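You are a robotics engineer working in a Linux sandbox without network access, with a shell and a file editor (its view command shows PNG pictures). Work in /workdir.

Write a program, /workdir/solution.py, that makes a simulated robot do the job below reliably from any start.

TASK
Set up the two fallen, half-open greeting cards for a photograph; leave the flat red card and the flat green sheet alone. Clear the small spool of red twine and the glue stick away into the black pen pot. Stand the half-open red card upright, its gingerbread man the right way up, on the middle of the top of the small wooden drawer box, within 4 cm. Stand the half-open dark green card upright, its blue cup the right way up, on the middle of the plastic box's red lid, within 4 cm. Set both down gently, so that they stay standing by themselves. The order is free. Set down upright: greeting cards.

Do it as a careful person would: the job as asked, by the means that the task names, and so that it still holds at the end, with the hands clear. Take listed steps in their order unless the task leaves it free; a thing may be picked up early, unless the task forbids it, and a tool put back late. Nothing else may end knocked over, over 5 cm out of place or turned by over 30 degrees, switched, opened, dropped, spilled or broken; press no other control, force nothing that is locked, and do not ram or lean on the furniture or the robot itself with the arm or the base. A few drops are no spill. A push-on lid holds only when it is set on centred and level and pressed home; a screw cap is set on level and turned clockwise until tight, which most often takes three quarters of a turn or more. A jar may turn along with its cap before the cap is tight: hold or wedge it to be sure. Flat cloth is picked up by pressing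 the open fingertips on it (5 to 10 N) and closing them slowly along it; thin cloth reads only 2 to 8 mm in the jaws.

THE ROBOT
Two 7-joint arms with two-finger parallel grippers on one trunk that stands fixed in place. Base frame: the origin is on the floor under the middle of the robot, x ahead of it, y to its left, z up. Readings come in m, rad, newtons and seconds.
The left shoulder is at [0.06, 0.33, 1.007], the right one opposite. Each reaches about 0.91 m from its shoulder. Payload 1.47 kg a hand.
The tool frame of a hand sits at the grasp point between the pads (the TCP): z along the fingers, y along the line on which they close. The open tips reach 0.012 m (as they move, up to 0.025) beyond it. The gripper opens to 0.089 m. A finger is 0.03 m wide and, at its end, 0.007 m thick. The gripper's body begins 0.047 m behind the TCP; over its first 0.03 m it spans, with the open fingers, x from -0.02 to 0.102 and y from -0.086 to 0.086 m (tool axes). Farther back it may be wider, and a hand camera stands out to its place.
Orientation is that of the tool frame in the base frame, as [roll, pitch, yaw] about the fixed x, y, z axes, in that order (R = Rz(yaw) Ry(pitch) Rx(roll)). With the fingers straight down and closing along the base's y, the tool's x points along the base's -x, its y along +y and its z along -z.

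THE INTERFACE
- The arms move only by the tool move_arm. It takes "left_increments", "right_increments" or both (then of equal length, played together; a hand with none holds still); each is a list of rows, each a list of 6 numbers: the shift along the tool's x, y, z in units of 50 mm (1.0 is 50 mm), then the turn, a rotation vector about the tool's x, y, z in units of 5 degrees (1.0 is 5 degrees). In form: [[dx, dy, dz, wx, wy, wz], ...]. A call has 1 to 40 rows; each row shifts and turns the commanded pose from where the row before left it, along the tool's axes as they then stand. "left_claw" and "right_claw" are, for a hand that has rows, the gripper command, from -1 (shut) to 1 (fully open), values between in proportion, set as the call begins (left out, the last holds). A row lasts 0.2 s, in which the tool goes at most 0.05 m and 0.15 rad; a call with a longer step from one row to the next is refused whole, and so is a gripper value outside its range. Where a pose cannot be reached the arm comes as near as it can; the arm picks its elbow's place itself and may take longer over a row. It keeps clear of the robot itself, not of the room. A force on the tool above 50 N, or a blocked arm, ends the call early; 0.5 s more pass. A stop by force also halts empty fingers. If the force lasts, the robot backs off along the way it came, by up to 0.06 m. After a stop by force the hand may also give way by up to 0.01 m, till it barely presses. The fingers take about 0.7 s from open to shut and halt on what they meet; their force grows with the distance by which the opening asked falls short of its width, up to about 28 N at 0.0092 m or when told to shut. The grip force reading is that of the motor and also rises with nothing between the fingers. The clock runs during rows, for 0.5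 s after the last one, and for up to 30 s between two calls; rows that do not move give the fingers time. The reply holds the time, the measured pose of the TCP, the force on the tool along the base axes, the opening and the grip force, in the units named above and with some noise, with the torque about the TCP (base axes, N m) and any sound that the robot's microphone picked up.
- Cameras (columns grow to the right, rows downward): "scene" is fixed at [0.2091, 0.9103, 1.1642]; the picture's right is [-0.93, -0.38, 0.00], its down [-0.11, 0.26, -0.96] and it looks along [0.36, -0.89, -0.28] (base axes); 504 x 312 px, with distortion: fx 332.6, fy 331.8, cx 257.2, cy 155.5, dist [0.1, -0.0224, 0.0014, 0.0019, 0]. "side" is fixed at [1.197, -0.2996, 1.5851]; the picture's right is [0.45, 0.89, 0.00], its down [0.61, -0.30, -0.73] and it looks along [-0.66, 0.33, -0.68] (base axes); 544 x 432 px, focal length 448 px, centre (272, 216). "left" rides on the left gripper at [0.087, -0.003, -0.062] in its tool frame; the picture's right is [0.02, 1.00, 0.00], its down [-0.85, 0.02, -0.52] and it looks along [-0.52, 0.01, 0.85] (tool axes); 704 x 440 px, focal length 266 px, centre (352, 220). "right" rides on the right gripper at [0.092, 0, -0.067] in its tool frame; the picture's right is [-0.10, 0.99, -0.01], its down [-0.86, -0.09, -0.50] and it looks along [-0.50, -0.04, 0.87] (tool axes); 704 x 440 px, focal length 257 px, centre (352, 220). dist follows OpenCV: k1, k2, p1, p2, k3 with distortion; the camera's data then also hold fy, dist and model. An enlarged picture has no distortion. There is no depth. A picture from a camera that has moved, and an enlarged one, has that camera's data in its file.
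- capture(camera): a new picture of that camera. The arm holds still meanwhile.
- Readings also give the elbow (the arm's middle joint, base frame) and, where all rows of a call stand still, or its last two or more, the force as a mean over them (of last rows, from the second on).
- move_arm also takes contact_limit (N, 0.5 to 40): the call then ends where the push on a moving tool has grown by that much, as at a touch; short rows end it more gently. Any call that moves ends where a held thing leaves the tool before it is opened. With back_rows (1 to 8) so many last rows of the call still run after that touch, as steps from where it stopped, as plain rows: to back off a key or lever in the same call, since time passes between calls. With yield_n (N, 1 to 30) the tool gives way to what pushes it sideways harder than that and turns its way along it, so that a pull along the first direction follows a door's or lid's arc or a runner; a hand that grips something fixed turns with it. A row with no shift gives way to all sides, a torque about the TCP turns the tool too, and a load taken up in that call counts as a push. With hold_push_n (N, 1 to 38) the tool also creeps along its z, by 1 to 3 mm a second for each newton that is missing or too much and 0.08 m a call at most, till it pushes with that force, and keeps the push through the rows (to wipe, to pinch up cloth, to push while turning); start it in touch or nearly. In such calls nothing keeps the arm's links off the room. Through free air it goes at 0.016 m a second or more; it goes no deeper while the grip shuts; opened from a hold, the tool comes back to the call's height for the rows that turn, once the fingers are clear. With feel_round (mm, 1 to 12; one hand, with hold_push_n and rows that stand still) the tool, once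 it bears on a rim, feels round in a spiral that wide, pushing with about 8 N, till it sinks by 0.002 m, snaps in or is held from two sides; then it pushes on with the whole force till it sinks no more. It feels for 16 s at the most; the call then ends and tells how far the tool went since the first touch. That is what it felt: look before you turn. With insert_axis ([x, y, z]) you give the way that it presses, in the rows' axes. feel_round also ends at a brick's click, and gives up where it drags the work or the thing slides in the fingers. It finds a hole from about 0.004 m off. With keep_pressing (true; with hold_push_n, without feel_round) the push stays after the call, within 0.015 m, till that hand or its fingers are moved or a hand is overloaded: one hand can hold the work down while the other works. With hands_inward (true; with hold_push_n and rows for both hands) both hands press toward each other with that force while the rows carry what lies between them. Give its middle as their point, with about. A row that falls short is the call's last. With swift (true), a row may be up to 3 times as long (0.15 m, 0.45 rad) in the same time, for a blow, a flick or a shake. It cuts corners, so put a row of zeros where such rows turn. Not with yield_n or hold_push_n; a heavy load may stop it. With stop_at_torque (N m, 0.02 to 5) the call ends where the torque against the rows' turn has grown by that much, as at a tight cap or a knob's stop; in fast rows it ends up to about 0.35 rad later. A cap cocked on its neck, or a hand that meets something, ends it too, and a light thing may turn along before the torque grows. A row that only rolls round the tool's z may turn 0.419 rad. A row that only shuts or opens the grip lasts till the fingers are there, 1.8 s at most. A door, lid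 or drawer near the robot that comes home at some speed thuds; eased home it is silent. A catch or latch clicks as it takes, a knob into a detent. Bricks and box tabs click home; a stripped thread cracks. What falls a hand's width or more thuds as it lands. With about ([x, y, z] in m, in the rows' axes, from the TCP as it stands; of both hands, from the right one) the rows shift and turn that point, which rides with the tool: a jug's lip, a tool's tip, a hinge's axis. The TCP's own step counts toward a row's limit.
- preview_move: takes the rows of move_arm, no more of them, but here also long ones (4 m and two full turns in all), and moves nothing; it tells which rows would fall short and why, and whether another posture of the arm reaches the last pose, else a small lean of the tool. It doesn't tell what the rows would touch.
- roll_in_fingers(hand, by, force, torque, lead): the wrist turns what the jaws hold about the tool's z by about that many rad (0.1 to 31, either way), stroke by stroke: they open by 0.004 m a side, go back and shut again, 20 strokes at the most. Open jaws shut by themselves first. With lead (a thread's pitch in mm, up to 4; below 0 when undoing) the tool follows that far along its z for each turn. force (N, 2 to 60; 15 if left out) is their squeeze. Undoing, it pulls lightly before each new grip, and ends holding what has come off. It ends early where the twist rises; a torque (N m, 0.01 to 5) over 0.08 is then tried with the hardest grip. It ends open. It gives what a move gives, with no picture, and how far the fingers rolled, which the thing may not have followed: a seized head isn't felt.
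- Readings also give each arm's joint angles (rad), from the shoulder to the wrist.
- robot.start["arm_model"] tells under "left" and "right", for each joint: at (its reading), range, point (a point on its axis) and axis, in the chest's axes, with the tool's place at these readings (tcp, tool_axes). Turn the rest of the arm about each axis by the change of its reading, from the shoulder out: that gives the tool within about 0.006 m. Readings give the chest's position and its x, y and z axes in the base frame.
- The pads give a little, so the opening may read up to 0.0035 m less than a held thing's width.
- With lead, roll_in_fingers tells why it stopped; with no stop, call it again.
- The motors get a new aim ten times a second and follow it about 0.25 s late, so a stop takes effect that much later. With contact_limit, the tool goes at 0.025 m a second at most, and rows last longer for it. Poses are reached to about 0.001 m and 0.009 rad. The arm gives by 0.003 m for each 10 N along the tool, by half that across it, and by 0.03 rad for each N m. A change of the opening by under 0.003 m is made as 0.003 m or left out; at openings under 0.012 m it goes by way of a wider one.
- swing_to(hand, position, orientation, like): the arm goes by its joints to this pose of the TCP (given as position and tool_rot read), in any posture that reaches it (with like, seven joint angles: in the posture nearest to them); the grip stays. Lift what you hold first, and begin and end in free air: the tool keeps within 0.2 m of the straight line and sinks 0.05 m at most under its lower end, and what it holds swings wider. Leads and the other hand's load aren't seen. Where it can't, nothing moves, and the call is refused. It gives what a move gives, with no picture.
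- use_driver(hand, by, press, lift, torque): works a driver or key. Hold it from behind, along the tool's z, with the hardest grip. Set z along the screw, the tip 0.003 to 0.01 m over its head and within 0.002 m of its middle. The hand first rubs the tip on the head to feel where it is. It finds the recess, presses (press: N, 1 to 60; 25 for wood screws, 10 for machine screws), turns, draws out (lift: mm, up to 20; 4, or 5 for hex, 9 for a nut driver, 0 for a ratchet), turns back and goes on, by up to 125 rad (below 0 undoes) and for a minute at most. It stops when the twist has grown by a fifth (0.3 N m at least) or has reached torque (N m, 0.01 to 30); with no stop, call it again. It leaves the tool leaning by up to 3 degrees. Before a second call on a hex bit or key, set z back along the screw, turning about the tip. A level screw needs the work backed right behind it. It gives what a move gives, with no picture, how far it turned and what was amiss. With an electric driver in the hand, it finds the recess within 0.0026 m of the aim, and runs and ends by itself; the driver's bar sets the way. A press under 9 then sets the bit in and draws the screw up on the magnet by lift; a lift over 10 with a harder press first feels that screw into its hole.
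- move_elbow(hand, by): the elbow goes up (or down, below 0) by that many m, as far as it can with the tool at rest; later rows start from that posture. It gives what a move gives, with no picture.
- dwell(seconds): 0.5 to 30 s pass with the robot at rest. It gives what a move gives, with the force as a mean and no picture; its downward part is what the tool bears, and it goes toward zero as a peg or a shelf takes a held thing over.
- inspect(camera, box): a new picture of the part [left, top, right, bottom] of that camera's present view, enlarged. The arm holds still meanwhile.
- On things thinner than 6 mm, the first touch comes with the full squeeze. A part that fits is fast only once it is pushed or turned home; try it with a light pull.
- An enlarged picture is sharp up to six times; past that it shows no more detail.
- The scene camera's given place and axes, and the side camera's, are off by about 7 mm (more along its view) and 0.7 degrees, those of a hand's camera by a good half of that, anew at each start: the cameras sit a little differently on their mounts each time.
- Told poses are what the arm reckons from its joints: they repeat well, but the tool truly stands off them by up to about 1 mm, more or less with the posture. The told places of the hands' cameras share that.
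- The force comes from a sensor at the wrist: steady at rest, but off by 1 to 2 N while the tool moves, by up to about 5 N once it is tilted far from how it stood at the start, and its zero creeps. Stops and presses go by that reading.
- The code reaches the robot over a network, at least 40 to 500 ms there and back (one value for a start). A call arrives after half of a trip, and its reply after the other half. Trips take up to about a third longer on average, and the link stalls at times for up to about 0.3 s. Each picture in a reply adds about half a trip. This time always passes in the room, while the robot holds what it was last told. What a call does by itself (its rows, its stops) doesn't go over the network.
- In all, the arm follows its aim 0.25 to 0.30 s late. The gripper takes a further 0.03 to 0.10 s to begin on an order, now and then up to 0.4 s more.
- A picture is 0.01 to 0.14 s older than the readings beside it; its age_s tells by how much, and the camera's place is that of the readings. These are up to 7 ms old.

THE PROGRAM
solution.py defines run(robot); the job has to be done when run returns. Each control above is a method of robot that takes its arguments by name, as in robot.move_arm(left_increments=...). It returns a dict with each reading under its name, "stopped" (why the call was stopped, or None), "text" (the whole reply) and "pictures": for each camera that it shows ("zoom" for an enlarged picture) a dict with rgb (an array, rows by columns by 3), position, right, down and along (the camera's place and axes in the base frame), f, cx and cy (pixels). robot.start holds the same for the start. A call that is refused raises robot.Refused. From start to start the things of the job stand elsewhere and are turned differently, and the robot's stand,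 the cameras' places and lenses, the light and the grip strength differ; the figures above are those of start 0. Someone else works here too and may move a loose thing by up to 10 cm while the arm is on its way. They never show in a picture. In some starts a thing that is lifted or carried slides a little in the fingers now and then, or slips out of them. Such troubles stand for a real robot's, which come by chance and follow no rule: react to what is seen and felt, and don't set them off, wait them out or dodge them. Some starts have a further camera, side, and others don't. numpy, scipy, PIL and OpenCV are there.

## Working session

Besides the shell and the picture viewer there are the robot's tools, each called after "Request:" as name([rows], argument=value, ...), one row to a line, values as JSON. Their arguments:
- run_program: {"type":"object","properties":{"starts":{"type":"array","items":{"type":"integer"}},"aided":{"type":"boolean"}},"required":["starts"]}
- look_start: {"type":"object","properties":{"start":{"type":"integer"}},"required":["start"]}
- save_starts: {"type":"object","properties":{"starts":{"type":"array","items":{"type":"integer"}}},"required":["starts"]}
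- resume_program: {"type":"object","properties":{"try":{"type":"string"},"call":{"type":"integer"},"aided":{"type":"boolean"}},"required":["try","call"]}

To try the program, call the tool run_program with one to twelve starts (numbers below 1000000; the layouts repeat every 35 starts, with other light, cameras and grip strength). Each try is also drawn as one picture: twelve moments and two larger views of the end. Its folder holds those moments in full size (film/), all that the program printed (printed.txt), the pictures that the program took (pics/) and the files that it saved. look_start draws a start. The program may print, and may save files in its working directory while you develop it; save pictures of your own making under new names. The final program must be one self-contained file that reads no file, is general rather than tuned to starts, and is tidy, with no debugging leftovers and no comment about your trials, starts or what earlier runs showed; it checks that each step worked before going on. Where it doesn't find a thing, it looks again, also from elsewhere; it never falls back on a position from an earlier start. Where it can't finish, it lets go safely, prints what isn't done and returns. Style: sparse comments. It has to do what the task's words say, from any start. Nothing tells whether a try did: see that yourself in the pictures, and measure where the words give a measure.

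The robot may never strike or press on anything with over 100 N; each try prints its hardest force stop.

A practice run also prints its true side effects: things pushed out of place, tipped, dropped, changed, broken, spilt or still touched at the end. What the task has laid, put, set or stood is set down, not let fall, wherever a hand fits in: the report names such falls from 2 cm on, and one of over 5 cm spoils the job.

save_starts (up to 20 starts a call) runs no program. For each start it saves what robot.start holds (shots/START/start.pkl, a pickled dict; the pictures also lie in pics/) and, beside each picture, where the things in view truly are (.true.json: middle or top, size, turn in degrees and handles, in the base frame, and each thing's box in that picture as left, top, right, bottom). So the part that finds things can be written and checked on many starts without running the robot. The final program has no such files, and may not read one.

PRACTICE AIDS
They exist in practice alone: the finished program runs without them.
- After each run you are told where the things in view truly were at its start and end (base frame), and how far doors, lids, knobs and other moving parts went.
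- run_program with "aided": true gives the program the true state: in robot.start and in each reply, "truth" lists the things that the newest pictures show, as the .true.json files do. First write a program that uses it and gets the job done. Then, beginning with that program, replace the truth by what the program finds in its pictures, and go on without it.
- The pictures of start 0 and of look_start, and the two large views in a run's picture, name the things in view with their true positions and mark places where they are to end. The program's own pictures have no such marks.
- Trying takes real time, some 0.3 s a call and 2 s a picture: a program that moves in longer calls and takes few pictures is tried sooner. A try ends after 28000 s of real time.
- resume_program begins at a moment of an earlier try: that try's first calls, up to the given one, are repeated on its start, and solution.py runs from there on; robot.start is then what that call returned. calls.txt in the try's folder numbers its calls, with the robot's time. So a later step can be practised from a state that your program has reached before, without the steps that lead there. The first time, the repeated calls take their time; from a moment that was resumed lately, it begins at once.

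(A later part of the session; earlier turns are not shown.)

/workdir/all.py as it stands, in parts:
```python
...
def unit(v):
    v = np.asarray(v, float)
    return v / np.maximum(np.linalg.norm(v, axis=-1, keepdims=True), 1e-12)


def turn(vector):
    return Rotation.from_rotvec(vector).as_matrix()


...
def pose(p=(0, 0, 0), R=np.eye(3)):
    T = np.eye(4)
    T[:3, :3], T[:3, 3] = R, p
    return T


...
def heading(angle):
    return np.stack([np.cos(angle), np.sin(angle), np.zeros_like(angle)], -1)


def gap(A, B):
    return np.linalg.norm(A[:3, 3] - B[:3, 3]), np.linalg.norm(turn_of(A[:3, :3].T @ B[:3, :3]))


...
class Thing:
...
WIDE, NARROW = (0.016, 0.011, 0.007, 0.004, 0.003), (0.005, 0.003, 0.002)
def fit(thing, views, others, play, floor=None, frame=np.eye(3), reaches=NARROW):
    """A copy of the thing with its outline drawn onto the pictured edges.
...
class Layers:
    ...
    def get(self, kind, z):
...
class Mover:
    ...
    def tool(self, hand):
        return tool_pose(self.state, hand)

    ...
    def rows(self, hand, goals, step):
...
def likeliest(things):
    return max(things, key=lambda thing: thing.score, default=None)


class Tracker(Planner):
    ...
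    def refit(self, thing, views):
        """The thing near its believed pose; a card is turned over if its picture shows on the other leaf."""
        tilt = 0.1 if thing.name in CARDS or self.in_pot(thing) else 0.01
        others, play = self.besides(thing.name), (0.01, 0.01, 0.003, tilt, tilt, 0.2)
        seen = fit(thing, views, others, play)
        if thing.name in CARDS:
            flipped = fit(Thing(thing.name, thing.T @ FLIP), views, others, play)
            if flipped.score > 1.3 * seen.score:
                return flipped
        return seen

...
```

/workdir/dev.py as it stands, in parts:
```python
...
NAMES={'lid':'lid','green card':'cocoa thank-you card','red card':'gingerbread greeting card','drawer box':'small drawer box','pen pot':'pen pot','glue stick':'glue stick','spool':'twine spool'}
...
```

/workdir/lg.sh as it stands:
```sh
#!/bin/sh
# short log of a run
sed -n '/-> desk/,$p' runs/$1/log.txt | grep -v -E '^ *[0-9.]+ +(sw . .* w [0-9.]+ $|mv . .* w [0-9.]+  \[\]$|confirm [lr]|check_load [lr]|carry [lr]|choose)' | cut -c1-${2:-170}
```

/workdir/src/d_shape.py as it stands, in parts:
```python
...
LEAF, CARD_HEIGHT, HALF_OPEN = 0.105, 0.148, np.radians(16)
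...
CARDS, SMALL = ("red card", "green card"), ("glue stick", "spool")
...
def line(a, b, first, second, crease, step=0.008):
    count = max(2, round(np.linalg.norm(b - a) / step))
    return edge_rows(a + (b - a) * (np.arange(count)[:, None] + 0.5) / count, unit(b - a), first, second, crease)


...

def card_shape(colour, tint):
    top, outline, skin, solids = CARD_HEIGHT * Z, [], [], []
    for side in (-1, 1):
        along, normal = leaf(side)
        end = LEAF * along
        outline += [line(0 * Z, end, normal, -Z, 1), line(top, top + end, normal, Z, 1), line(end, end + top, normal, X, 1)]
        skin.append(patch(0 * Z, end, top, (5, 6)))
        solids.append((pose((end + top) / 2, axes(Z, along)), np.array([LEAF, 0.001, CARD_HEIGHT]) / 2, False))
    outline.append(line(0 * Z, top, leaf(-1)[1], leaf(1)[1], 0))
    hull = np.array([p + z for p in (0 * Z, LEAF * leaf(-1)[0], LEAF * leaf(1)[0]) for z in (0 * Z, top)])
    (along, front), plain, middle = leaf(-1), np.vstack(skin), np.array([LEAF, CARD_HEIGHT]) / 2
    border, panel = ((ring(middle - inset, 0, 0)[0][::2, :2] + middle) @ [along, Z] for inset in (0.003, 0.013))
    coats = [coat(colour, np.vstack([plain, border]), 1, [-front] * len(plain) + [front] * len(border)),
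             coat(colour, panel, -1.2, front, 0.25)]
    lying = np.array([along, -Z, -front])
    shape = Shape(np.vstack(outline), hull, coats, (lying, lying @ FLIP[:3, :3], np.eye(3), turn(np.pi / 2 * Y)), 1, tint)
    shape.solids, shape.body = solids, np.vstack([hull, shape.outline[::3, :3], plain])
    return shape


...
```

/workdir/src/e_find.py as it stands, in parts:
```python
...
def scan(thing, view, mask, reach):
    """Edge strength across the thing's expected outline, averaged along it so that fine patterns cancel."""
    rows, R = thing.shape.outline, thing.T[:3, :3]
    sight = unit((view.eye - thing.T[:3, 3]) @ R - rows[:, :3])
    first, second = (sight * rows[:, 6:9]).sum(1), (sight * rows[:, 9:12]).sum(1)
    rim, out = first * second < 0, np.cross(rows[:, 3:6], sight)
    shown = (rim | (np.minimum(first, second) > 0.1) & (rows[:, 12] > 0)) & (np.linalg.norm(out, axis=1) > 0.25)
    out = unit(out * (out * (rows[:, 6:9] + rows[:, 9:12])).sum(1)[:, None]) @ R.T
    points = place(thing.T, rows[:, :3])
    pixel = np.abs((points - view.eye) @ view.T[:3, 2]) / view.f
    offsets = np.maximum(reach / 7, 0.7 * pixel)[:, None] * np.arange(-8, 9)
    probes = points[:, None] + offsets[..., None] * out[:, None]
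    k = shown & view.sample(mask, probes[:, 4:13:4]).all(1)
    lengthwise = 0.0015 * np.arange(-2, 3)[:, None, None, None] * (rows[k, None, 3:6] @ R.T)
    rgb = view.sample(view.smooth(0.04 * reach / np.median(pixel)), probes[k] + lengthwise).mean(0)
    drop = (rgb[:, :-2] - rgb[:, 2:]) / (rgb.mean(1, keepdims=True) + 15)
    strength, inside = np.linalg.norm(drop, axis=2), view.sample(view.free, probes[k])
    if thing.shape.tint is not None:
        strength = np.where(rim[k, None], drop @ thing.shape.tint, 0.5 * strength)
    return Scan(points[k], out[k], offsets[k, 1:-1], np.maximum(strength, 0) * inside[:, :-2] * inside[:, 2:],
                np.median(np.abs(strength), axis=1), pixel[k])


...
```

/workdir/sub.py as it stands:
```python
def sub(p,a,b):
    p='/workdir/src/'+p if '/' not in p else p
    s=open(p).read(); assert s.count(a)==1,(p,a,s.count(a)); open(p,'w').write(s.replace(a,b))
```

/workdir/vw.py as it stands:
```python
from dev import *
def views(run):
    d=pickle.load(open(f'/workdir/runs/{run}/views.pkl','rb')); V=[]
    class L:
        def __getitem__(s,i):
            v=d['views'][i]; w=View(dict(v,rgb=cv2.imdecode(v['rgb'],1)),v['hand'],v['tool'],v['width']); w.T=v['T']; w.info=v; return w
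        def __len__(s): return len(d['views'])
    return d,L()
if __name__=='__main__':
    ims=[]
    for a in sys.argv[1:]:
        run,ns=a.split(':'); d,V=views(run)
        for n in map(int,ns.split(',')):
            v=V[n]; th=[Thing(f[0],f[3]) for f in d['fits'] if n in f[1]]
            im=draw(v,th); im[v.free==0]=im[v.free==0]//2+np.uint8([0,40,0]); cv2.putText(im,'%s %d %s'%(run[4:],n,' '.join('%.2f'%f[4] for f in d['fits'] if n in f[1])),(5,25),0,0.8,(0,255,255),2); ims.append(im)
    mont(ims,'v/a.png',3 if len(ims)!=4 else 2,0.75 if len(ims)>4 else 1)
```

```bash
cd /workdir; ./lg.sh 021_start5 | sed -n '/plan green/,$p' | cut -c1-160| head -48; echo; ./lg.sh 021_start26 | grep -B6 -A10 TROUBLE | cut -c1-150 | head -40; echo;  ./lg.sh 021_start30 | grep -B4 -A10 TROUBLE | cut -c1-150| head -30
```

```text
 227.7 plan green card
 227.7  -> right 3.8 tilt 70 steeper 0 cpu 0.6
 227.7 take green card
 235.9   fit green card [52] 0.74/0.74 step [0.0, 5.1, 0.0] [0.0, 0.0, 0.3] err [-2.2, 5.8, -13.4] 90
 239.6   fit green card [53] 0.63/0.63 step [-1.1, 0.5, 0.0] [-0.0, 0.0, -0.3] err [-3.3, 6.3, -13.4] 90
 242.4   fit green card [54] 0.61/0.61 step [0.4, 0.2, 0.0] [-0.0, -0.0, -0.1] err [-3.0, 6.5, -13.4] 90
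 248.5   fit green card [55] 0.56/0.56 step [-1.1, 0.0, 1.4] [-0.1, 0.0, 0.3] err [-4.5, 6.7, -13.8] 90 #0 slid [-1.1, 0.0, 1.4] [-0.1, 0.0, 0.3]
 253.8   fit green card [56] 0.55/0.55 step [-3.0, -1.6, -1.9] [-0.4, 0.2, -0.0] err [1.5, 20.2, 1.8] 0 #1 slid [0.9, 4.8, 4.4] [5.5, -3.4, -0.0]
 253.8   fit lid [57] 0.64/0.64 step [-0.5, 2.3, -0.0] [-0.0, -0.0, -0.1] err [0.4, 1.2, -25.2] 0
 253.8 stand right
 258.1   fit green card [58] 0.58/0.58 step [2.4, 0.7, 1.4] [-0.3, 0.1, 0.1] err [-1.6, 14.3, -4.9] 7 #2 slid [-2.0, -6.5, -3.5] [-6.1, 3.7, 0.1]
 262.4    mv r 40  1.5 [525.5, 222.2, 957.9] F [0.8, 0.0, 0.0] w 0.0007 stopped in row 15 (right hand): the force on the tool changed by as much as was asked; t
 266.0   fit green card [59] 0.55/0.55 step [-1.0, -1.5, -0.8] [-0.3, 0.2, 0.0] err [1.7, 20.0, 1.9] 0 #1 slid [2.9, 4.8, 5.4] [5.6, -3.4, -0.0]
 266.0 stand TROUBLE the green card doesn't rest on its lower edges
 267.6   fit green card [60] 0.57/0.57 step [-0.8, -1.2, -0.3] [-0.8, 0.5, 0.0] err [1.1, 18.7, -0.9] 7 #0 slid [-0.8, -1.2, -0.3] [-0.8, 0.5, 0.0]
 268.9   fit green card [61] 0.57/0.57 step [-0.6, -1.2, -1.1] [-0.5, 0.3, -0.1] err [0.9, 17.8, -0.3] 5 #0 slid [-0.6, -1.2, -1.1] [-0.5, 0.3, -0.1]
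 268.9   fit lid [62] 0.66/0.66 step [-0.2, -0.3, -0.0] [0.0, -0.0, -0.0] err [0.1, 1.0, -26.2] 0
 268.9 stand right
 272.9   fit green card [63] 0.57/0.57 step [1.4, 2.5, 2.3] [0.3, -0.2, 0.2] err [-2.3, 13.0, -3.3] 5 #2 slid [-2.9, -4.5, -2.6] [-5.6, 3.4, 0.2]
 276.9    mv r 40  1.5 [526.7, 221.7, 958.4] F [0.5, 0.8, -0.1] w 0.0007 stopped in row 12 (right hand): the force on the tool changed by as much as was asked; 
 279.9   fit green card [64] 0.56/0.56 step [-1.5, -2.3, -1.7] [-0.7, 0.4, 0.0] err [0.9, 17.3, 2.2] 2 #1 slid [2.3, 3.9, 4.4] [5.1, -3.2, -0.0]
 279.9 stand TROUBLE the green card doesn't rest on its lower edges
 281.3   fit green card [65] 0.57/0.57 step [-0.5, -1.0, -0.7] [-0.9, 0.5, -0.1] err [-0.4, 15.9, -0.9] 4 #0 slid [-0.5, -1.0, -0.7] [-0.9, 0.5, -0.1]
 282.6   fit green card [66] 0.55/0.55 step [-0.6, -1.1, -0.6] [-0.7, 0.4, -0.1] err [-0.8, 15.3, -0.4] 3 #0 slid [-0.6, -1.1, -0.6] [-0.7, 0.4, -0.1]
 282.6   fit lid [67] 0.64/0.64 step [-0.1, -0.0, -0.0] [0.0, -0.0, -0.1] err [0.0, 0.9, -26.2] 0
 282.6 stand right
 286.6   fit green card [68] 0.56/0.56 step [1.5, 2.5, 2.0] [0.8, -0.5, 0.1] err [-3.8, 10.9, -3.4] 3 #2 slid [-2.7, -4.3, -2.9] [-5.1, 3.1, 0.1]
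 290.4    mv r 40  1.5 [526.4, 222.0, 958.5] F [0.7, 0.9, -0.3] w 0.0007 stopped in row 8 (right hand): the force on the tool changed by as much as was asked; t
 292.7   fit green card [69] 0.55/0.55 step [-1.3, -2.0, -1.8] [-0.7, 0.5, -0.0] err [-0.3, 15.4, 1.2] 4 #1 slid [2.5, 4.1, 4.2] [5.1, -3.2, -0.0]
 292.7 stand TROUBLE the green card doesn't rest on its lower edges
 294.1   fit green card [70] 0.57/0.57 step [1.4, 2.4, 2.3] [0.7, -0.4, 0.2] err [-3.1, 10.3, -2.3] 2 #2 slid [-2.8, -4.3, -2.7] [-5.2, 3.2, 0.2]
 295.5   fit green card [71] 0.55/0.55 step [-1.3, -2.1, -2.0] [-0.7, 0.5, -0.1] err [-1.3, 14.4, 2.5] 3 #1 slid [2.4, 3.9, 4.0] [5.2, -3.2, -0.1]
 295.5   fit lid [72] 0.65/0.65 step [0.3, 0.3, -0.0] [-0.0, 0.0, 0.1] err [0.4, 1.2, -26.2] 0
 295.5 stand right
 299.9   fit green card [73] 0.56/0.56 step [-0.4, -0.6, -0.2] [-0.7, 0.5, -0.0] err [-0.9, 14.1, 0.8] 2 #0 slid [-0.4, -0.6, -0.2] [-0.7, 0.5, -0.0]
 302.4    mv r 40  1.5 [527.6, 224.4, 960.0] F [0.1, 0.3, 1.4] w 0.0007 stopped in row 9 (right hand): the force on the tool changed by as much as was asked; th
 304.7   fit green card [74] 0.54/0.54 step [-0.3, -0.6, -0.6] [-0.3, 0.2, -0.1] err [-1.5, 14.2, 0.7] 1 #0 slid [-0.3, -0.6, -0.6] [-0.3, 0.2, -0.1]
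 310.4 review green card
 319.6   fit green card [75, 76] 0.63/0.61 step [-1.7, -2.3, -1.7] [-0.5, 0.7, -0.1] err [-3.2, 12.9, -0.0] 0
 319.6   fit green card [75, 76] 0.63/0.45 step [-1.7, -2.3, -1.7] [-0.5, 0.7, -0.1] err [-3.2, 12.9, -0.0] 0
 319.6 look_over
 319.6 overview
 357.7   fit lid [77, 78, 79, 80, 81, 82, 83, 84, 85, 86, 87, 88] 0.51/0.51 step [0.5, -1.4, -1.2] [-0.0, 0.0, -0.4] err [0.9, -0.2, -27.4] 0
 357.7   fit drawer box [77, 78, 79, 80, 81, 82, 83, 84, 85, 86, 87, 88] 0.35/0.35 step [0.7, 0.4, -0.7] [0.0, -0.0, 0.0] err [-0.0, -0.6, -1.7] 0
 357.7   fit pen pot [77, 78, 79, 80, 81, 82, 83, 84, 85, 86, 87, 88] 0.39/0.39 step [1.5, -1.7, 0.1] [0.0, -0.0, -0.0] err [2.0, -1.0, -0.9] 0
 357.7   fit red card [77, 78, 79, 80, 81, 82, 83, 84, 85, 86, 87, 88] 0.47/0.47 step [0.3, 0.1, -0.6] [0.3, -0.5, 0.2] err [-2.4, 14.0, -0.2] 0
 357.7   fit red card [77, 78, 79, 80, 81, 82, 83, 84, 85, 86, 87, 88] 0.47/0.20 step [0.3, 0.1, -0.6] [0.3, -0.5, 0.2] err [-2.4, 14.0, -0.2] 0
 357.7   fit green card [77, 78, 79, 80, 81, 82, 83, 84, 85, 86, 87, 88] 0.35/0.33 step [1.9, 1.1, -0.3] [0.5, -0.8, -0.2] err [-1.3, 13.9, -0.3] 0

 179.8   fit spool [34] 0.53/0.32 step [0.2, 0.4, -0.0] [0.0, 0.0, 0.0] err [-0.1, 0.2, -0.1] 0
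 183.9   fit spool [35] 0.51/0.31 step [0.0, 0.1, -0.0] [0.0, 0.0, 0.0] err [-0.1, 0.2, -0.1] 0
 187.3   fit spool [36] 0.50/0.50 step [-0.0, -0.2, -0.0] [-0.0, -0.0, -0.0] err [-0.2, 0.1, -0.1] 0
 194.3   fit spool [37] 0.55/0.47 step [0.1, 0.0, -1.1] [-0.6, 1.0, -0.0] err [0.9, 0.1, -1.1] 0
 196.5   fit spool [38] 0.61/0.61 step [-0.6, -0.1, 0.4] [-0.2, 1.1, -0.0] err [0.7, -0.7, 0.1] 28
 196.5   fit pen pot [39] 0.00/0.00 step [0.0, 0.2, 0.0] [-0.0, 0.0, -0.0] err [1.2, -0.9, -0.5] 0
 196.5 confirm TROUBLE the pen pot isn't where it should be
 196.5 carry TROUBLE the pen pot isn't where it should be
 196.5   fit spool [40] 0.60/0.60 step [0.0, 0.0, 0.1] [-0.1, 0.6, -0.0] err [0.7, -0.7, 0.1] 28
 196.5 review pen pot
 196.5 locate pen pot
 213.9   fit pen pot [41, 42, 43] 0.48/0.48 step [-0.7, 0.3, 0.5] [-0.0, -0.0, -0.0] err [0.5, -0.8, -0.0] 0
 213.9 search pen pot
 220.2   fit pen pot [44, 45] 0.46/0.46 step [-0.6, -0.3, 0.0] [0.0, 0.0, 0.0] err [-0.1, -1.1, -0.0] 0
 220.2  -> pen 0.48 [0.82 0.07 0.82] pen 0.48 [0.82 0.07 0.82] pen 0.15 [0.93 0.19 0.82] taken cpu 0.3
 228.1   fit spool [46] 0.63/0.63 step [0.0, -0.0, 0.0] [0.1, 0.2, -0.0] err [0.2, -0.1, 1.1] 28
 228.1   fit pen pot [47] 0.00/0.00 step [0.1, -0.1, 0.0] [0.0, 0.0, 0.0] err [-0.0, -1.1, -0.0] 0
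 228.1 put_in left

 177.3 plan red card
 177.3  -> right 4.9 tilt 52 steeper 18 cpu 0.4
 177.3 take red card
 184.7   fit red card [42] 0.03/0.01 step [5.3, 8.9, 0.0] [-0.0, 0.0, 0.2] err [46.1, 55.8, -14.0] 90
 184.7 confirm TROUBLE the red card isn't where it should be
 184.7 take TROUBLE the red card isn't where it should be
 184.7 review red card
 190.2   fit red card [43, 44] 0.05/0.02 step [-2.9, 8.8, -0.0] [-0.1, -0.0, 0.4] err [37.9, 55.7, -14.0] 90
 190.2   fit red card [43, 44] 0.05/0.01 step [-2.9, 8.8, -0.0] [-0.1, -0.0, 0.4] err [37.9, 55.7, -14.0] 90
 190.2 locate red card
 197.0   fit red card [45, 46, 47] 0.03/0.01 step [-4.0, 9.2, -0.1] [0.2, -0.1, 0.6] err [36.9, 56.1, -14.1] 90
 197.0   fit red card [45, 46, 47] 0.03/0.01 step [-4.0, 9.2, -0.1] [0.2, -0.1, 0.6] err [36.9, 56.1, -14.1] 90
 197.0 search red card
 202.8   fit red card [48, 49] 0.82/0.82 step [0.2, 0.0, 0.7] [-0.0, -0.1, 0.0] err [1.6, 4.0, -13.5] 90
 202.8   fit red card [48, 49] 0.82/0.34 step [0.2, 0.0, 0.7] [-0.0, -0.1, 0.0] err [1.6, 4.0, -13.5] 90
 202.8  -> red 0.64 [ 0.46 -0.31  0.77] red 0.12 [ 0.44 -0.38  0.77] red 0.08 [ 0.48 -0.35  0.77] taken cpu 0.3
```

```bash
cd /workdir && python vw.py 021_start5:55,56,58,59 021_start26:39,47
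```

```text
(no output)
```

View /workdir/v/a.png

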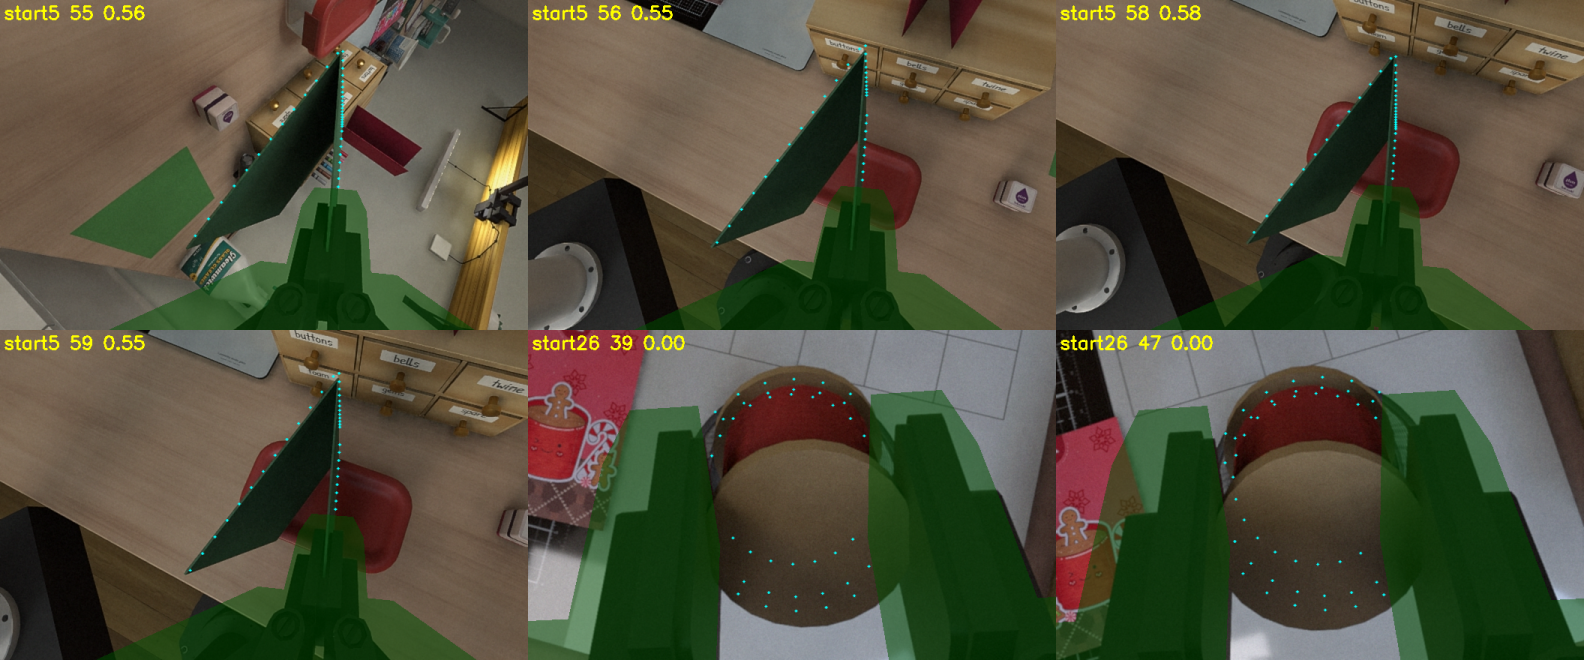

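```bash
cd /workdir && (timeout 250 python bench.py 021_start5 021_start9 021_start13 021_start19 021_start26 021_start30 > v/b0.txt); python - <<'E'
from sub import sub
p='d_shape.py'
sub(p,'''def card_shape(colour, tint):
''','''def other_leaf(points, sight):
    """How far from points on one leaf their lines of sight cross the other leaf; 0 where they don't."""
    along = heading(-np.sign(points[:, 1]) * HALF_OPEN)
    normal = np.cross(Z, along)
    way = -(points * normal).sum(1) / ((sight * normal).sum(1) + 1e-9)
    hit = points + way[:, None] * sight
    return way * (np.abs(2 * (hit * along).sum(1) - LEAF) < LEAF) * (np.abs(2 * hit[:, 2] - CARD_HEIGHT) < CARD_HEIGHT)


def card_shape(colour, tint):
''')
sub(p,'''        outline += [line(0 * Z, end, normal, -Z, 1), line(top, top + end, normal, Z, 1), line(end, end + top, normal, X, 1)]
''','''        outline += [line(a, b, 0.01 * out + normal, 0.01 * out - normal, 0)
                    for a, b, out in ((0 * Z, end, -Z), (top, top + end, Z), (end, end + top, along))]
''')
p='e_find.py'
sub(p,'''    out = unit(out * (out''','''    if thing.name in CARDS:
        crossing = other_leaf(rows[:, :3], sight)
        rim, shown = rim & (crossing == 0), shown & (crossing <= 0)
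    out = unit(out * (out''')
E
timeout 250 python bench.py 021_start5 021_start9 021_start13 021_start19 021_start26 021_start30 > v/b1.txt; cat v/b0.txt; grep card v/b1.txt
```

```text
drawer box all    n 12 sup 0.34 0.34 0.38 | false 0.18 0.20 0.21 || score 0.34 0.34 0.38 | false 0.18 0.20 0.21 || err 1.01 1.45 1.54 ('start5', 77)
drawer box one    n 12 sup 0.46 0.48 0.58 | false 0.18 0.27 0.32 || score 0.28 0.31 0.58 | false 0.17 0.27 0.32 || err 1.29 8.86 9.91 ('start19', 47)
drawer box two    n 12 sup 0.37 0.40 0.50 | false 0.22 0.25 0.25 || score 0.37 0.40 0.50 | false 0.22 0.25 0.25 || err 1.24 2.22 2.39 ('start5', 18)
glue stick held   n 24 sup 0.32 0.40 0.49 | false - || score 0.18 0.28 0.41 | false - || err 0.88 1.55 2.54 ('start13', 29)
glue stick one    n 36 sup 0.45 0.51 0.62 | false 0.22 0.25 0.26 || score 0.40 0.43 0.57 | false 0.10 0.14 0.20 || err 0.74 1.34 1.56 ('start26', 28)
glue stick two    n 24 sup 0.34 0.52 0.65 | false 0.23 0.34 0.37 || score 0.29 0.43 0.53 | false 0.17 0.22 0.25 || err 1.23 3.40 9.66 ('start26', 22)
green card all    n 12 sup 0.36 0.36 0.43 | false 0.07 0.08 0.08 || score 0.34 0.35 0.43 | false 0.03 0.04 0.04 || err 0.24 0.41 0.62 ('start5', 77)
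green card held   n 72 sup 0.23 0.53 0.57 | false - || score 0.23 0.53 0.57 | false - || err 1.38 2.45 3.57 ('start30', 67)
green card one    n 36 sup 0.51 0.57 0.64 | false 0.19 0.24 0.26 || score 0.31 0.44 0.64 | false 0.15 0.23 0.24 || err 0.24 0.92 1.62 ('start9', 54)
green card three  n  2 sup 0.29 0.29 0.29 | false 0.09 0.09 0.10 || score 0.18 0.18 0.18 | false 0.02 0.02 0.02 || err 0.49 0.58 0.60 ('start9', 62)
green card two    n 26 sup 0.29 0.58 0.71 | false 0.10 0.20 0.20 || score 0.29 0.56 0.71 | false 0.10 0.17 0.18 || err 0.36 4.16 4.68 ('start9', 77)
lid        all    n 12 sup 0.43 0.43 0.46 | false 0.07 0.12 0.15 || score 0.43 0.43 0.46 | false 0.07 0.12 0.15 || err 1.10 1.82 2.10 ('start9', 79)
lid        one    n 18 sup 0.53 0.55 0.59 | false 0.08 0.24 0.29 || score 0.53 0.55 0.59 | false 0.07 0.19 0.29 || err 1.01 1.96 2.89 ('start19', 57)
lid        two    n 12 sup 0.33 0.44 0.46 | false 0.14 0.20 0.21 || score 0.33 0.44 0.46 | false 0.14 0.20 0.21 || err 0.85 2.98 3.41 ('start19', 12)
pen pot    all    n 12 sup 0.38 0.40 0.45 | false 0.11 0.12 0.12 || score 0.38 0.40 0.44 | false 0.05 0.06 0.06 || err 1.12 2.49 2.54 ('start5', 77)
pen pot    one    n 26 sup 0.00 0.00 0.37 | false 0.12 0.15 0.16 || score 0.00 0.00 0.33 | false 0.10 0.11 0.12 || err 1.62 2.88 9.09 ('start26', 39)
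pen pot    three  n  2 sup 0.48 0.48 0.48 | false 0.11 0.11 0.11 || score 0.48 0.48 0.48 | false 0.01 0.02 0.02 || err 0.78 0.79 0.80 ('start26', 41)
pen pot    two    n 14 sup 0.29 0.34 0.44 | false 0.13 0.18 0.19 || score 0.28 0.34 0.42 | false 0.10 0.14 0.18 || err 0.96 1.35 2.50 ('start5', 20)
red card   all    n 12 sup 0.34 0.34 0.51 | false 0.12 0.14 0.15 || score 0.34 0.34 0.51 | false 0.09 0.12 0.13 || err 0.30 0.54 1.42 ('start13', 67)
red card   held   n 48 sup 0.48 0.60 0.68 | false - || score 0.48 0.60 0.68 | false - || err 0.93 2.25 3.06 ('start9', 46)
red card   one    n 36 sup 0.55 0.59 0.75 | false 0.15 0.22 0.29 || score 0.44 0.56 0.75 | false 0.15 0.22 0.29 || err 0.08 1.28 1.68 ('start9', 44)
red card   three  n  0 sup - | false 0.03 0.04 0.04 || score - | false 0.01 0.01 0.01 || err - 
red card   two    n 26 sup 0.53 0.69 0.78 | false 0.12 0.14 0.15 || score 0.53 0.69 0.78 | false 0.10 0.12 0.13 || err 0.12 0.69 1.88 ('start5', 50)
spool      held   n 28 sup 0.33 0.44 0.51 | false - || score 0.26 0.28 0.45 | false - || err 0.98 2.20 3.25 ('start13', 38)
spool      one    n 36 sup 0.45 0.46 0.53 | false 0.15 0.23 0.28 || score 0.27 0.31 0.41 | false 0.06 0.08 0.09 || err 0.78 1.11 1.61 ('start9', 34)
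spool      three  n  2 sup 0.24 0.24 0.25 | false 0.19 0.20 0.20 || score 0.24 0.24 0.25 | false 0.00 0.00 0.00 || err 1.53 1.55 1.55 ('start26', 50)
spool      two    n 26 sup 0.47 0.54 0.60 | false 0.25 0.28 0.30 || score 0.00 0.45 0.58 | false 0.01 0.03 0.13 || err 1.06 2.41 5.65 ('start5', 24)
21.579567670822144
green card all    n 12 sup 0.34 0.35 0.41 | false 0.06 0.07 0.07 || score 0.32 0.34 0.41 | false 0.02 0.03 0.03 || err 0.34 0.61 0.80 ('start5', 77)
green card held   n 72 sup 0.27 0.31 0.57 | false - || score 0.27 0.31 0.57 | false - || err 1.60 3.22 5.22 ('start5', 60)
green card one    n 36 sup 0.53 0.59 0.67 | false 0.18 0.24 0.24 || score 0.31 0.50 0.67 | false 0.17 0.23 0.24 || err 0.31 1.16 2.93 ('start9', 54)
green card three  n  2 sup 0.25 0.25 0.26 | false 0.08 0.08 0.08 || score 0.16 0.16 0.16 | false 0.02 0.02 0.02 || err 1.06 1.49 1.59 ('start9', 62)
green card two    n 26 sup 0.23 0.57 0.68 | false 0.10 0.15 0.18 || score 0.23 0.57 0.68 | false 0.09 0.13 0.16 || err 0.30 2.60 3.88 ('start9', 77)
red card   all    n 12 sup 0.34 0.34 0.49 | false 0.11 0.12 0.13 || score 0.34 0.34 0.49 | false 0.08 0.10 0.11 || err 0.27 0.51 0.60 ('start13', 67)
red card   held   n 48 sup 0.29 0.55 0.70 | false - || score 0.29 0.55 0.70 | false - || err 1.25 2.82 4.47 ('start13', 51)
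red card   one    n 36 sup 0.44 0.63 0.75 | false 0.16 0.26 0.30 || score 0.38 0.63 0.75 | false 0.16 0.25 0.30 || err 0.11 1.59 1.81 ('start5', 44)
red card   three  n  0 sup - | false 0.03 0.03 0.03 || score - | false 0.01 0.01 0.01 || err - 
red card   two    n 26 sup 0.56 0.68 0.79 | false 0.12 0.13 0.14 || score 0.56 0.68 0.79 | false 0.10 0.12 0.13 || err 0.13 0.94 1.79 ('start5', 50)
```

```bash
cd /workdir && cat > t20.py <<'E'
from vw import *
for run in sys.argv[1:]:
    d,V=views(run); line=''
    for n,v in enumerate(d['views']):
        name=v['what']
        if name in CARDS and name in v['held']:
            w=V[n]; tool=v['tool']; L=np.linalg.inv(tool)@v['held'][name]
            F=[fit(Thing(name,tool@pose(R=turn(s*Y))@L),[w],[],(0.012,0.001,0.012,0.02,0.15,0.02),frame=tool[:3,:3],reaches=WIDE) for s in (0,0.12,-0.12,0.25,-0.25,0.4,-0.4)]
            b=likeliest(F); o=[f.score for f in F if gap(f.T,b.T)[1]>0.03]
            t=v['truth'].get(NAMES[name],{})
            line+=' %d:%.2f/%.2f t%.0f/%s'%(n,b.score,max(o+[0]),np.degrees(np.arccos(b.T[2,2])),t.get('tilt'))
    print(run,line)
E
timeout 280 python t20.py 021_start5 021_start9 021_start13 021_start19 021_start26 021_start30; python vw.py 021_start9:60,61,62,77 021_start30:67 021_start13:51;  ./lg.sh 021_start9 | sed -n '/review green/,$p' | cut -c1-160| head -30
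```

```text
021_start5  45:0.68/0.67 t90/90 46:0.74/0.15 t2/2 48:0.75/0.16 t2/1 49:0.73/0.18 t1/1 55:0.55/0.20 t90/90 56:0.60/0.35 t1/0 58:0.62/0.19 t6/7 59:0.59/0.20 t0/0 60:0.60/0.27 t7/7 61:0.59/0.32 t5/5 63:0.61/0.52 t5/5 64:0.61/0.39 t2/2 65:0.60/0.57 t3/4 66:0.59/0.38 t3/3 68:0.60/0.42 t3/3 69:0.58/0.29 t4/4 70:0.60/0.54 t2/2 71:0.56/0.39 t4/3 73:0.59/0.33 t2/2 74:0.58/0.44 t1/1
021_start9  45:0.66/0.49 t90/90 46:0.70/0.18 t1/0 48:0.68/0.61 t6/6 49:0.64/0.12 t1/1 55:0.55/0.40 t90/90 56:0.59/0.16 t0/0 58:0.57/0.38 t0/0 59:0.56/0.21 t1/0
021_start13  50:0.71/0.24 t91/90 51:0.72/0.36 t1/1 53:0.72/0.19 t4/4 54:0.68/0.19 t2/2 60:0.64/0.52 t91/90 61:0.60/0.46 t1/0 63:0.63/0.23 t4/5 64:0.64/0.34 t2/2
021_start19  45:0.72/0.72 t90/89 46:0.69/0.58 t2/2 48:0.71/0.70 t0/1 49:0.71/0.69 t1/1 55:0.57/0.55 t91/90 56:0.61/0.47 t4/4 58:0.62/0.44 t0/0 59:0.61/0.60 t0/0
021_start26  58:0.72/0.71 t90/90 59:0.70/0.70 t0/0 61:0.70/0.69 t0/0 62:0.69/0.69 t0/0 68:0.63/0.44 t90/90 69:0.67/0.34 t0/0 71:0.69/0.19 t0/0 72:0.69/0.19 t0/0
021_start30  53:0.71/0.30 t90/90 54:0.74/0.71 t2/0 56:0.71/0.21 t0/0 57:0.70/0.69 t0/0 63:0.60/0.15 t90/91 64:0.66/0.24 t0/0 66:0.66/0.40 t0/0 67:0.67/0.41 t0/0
 279.2 review green card
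 283.3   fit green card [60, 61] 0.29/0.28 step [-1.9, 4.3, -1.9] [-1.0, -0.4, -0.2] err [-13.0, 11.1, 0.9] 0
 283.3   fit green card [60, 61] 0.29/0.26 step [-1.9, 4.3, -1.9] [-1.0, -0.4, -0.2] err [-13.0, 11.1, 0.9] 0
 283.3 locate green card
 290.5   fit green card [62, 63, 64] 0.29/0.19 step [-0.9, 0.5, -1.9] [0.9, 0.6, -0.6] err [-12.0, 7.3, 0.9] 0
 290.5   fit green card [62, 63, 64] 0.29/0.08 step [-0.9, 0.5, -1.9] [0.9, 0.6, -0.6] err [-12.0, 7.3, 0.9] 0
 290.5 search green card
 290.5  -> gre 0.19 [ 0.5 -0.2  0.9] gre 0.19 [ 0.5 -0.2  0.9] gre 0.03 [ 0.48 -0.24  0.91] cpu 0.0
 290.5 overview
 330.4 search green card
 343.0   fit green card [77, 78] 0.63/0.63 step [-0.1, 0.3, -0.1] [-0.4, 0.1, -0.0] err [-12.3, 8.2, 1.3] 0
 343.0   fit green card [77, 78] 0.63/0.54 step [-0.1, 0.3, -0.1] [-0.4, 0.1, -0.0] err [-12.3, 8.2, 1.3] 0
 343.0  -> gre 0.32 [ 0.5  -0.2   0.91] gre 0.10 [ 0.61 -0.55  0.78] gre 0.09 [ 0.53 -0.2   0.9 ] taken cpu 0.4
 343.0 look_over
 343.0 overview
 384.5   fit lid [79, 80, 81, 82, 83, 84, 85, 86, 87, 88, 89, 90] 0.43/0.43 step [0.0, -0.0, 0.0] [-0.0, 0.0, -0.1] err [0.3, 0.1, -25.1] 0
 384.5   fit drawer box [79, 80, 81, 82, 83, 84, 85, 86, 87, 88, 89, 90] 0.40/0.40 step [0.1, 0.3, -0.2] [-0.0, -0.1, 0.0] err [-0.4, 0.1, -0.0] 0
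 384.5   fit pen pot [79, 80, 81, 82, 83, 84, 85, 86, 87, 88, 89, 90] 0.47/0.46 step [-0.7, -0.3, 0.1] [0.0, -0.0, 0.0] err [0.8, 0.4, -0.2] 0
 384.5   fit red card [79, 80, 81, 82, 83, 84, 85, 86, 87, 88, 89, 90] 0.38/0.38 step [0.2, -0.1, -0.3] [0.1, 0.1, 0.5] err [1.0, 14.6, 0.7] 0
 384.5   fit red card [79, 80, 81, 82, 83, 84, 85, 86, 87, 88, 89, 90] 0.38/0.23 step [0.2, -0.1, -0.3] [0.1, 0.1, 0.5] err [1.0, 14.6, 0.7] 0
 384.5   fit green card [79, 80, 81, 82, 83, 84, 85, 86, 87, 88, 89, 90] 0.42/0.41 step [0.1, -0.5, -0.0] [0.2, -0.1, -0.3] err [-12.2, 7.6, 1.3] 0
 384.5   fit green card [79, 80, 81, 82, 83, 84, 85, 86, 87, 88, 89, 90] 0.42/0.12 step [0.1, -0.5, -0.0] [0.2, -0.1, -0.3] err [-12.2, 7.6, 1.3] 0
```

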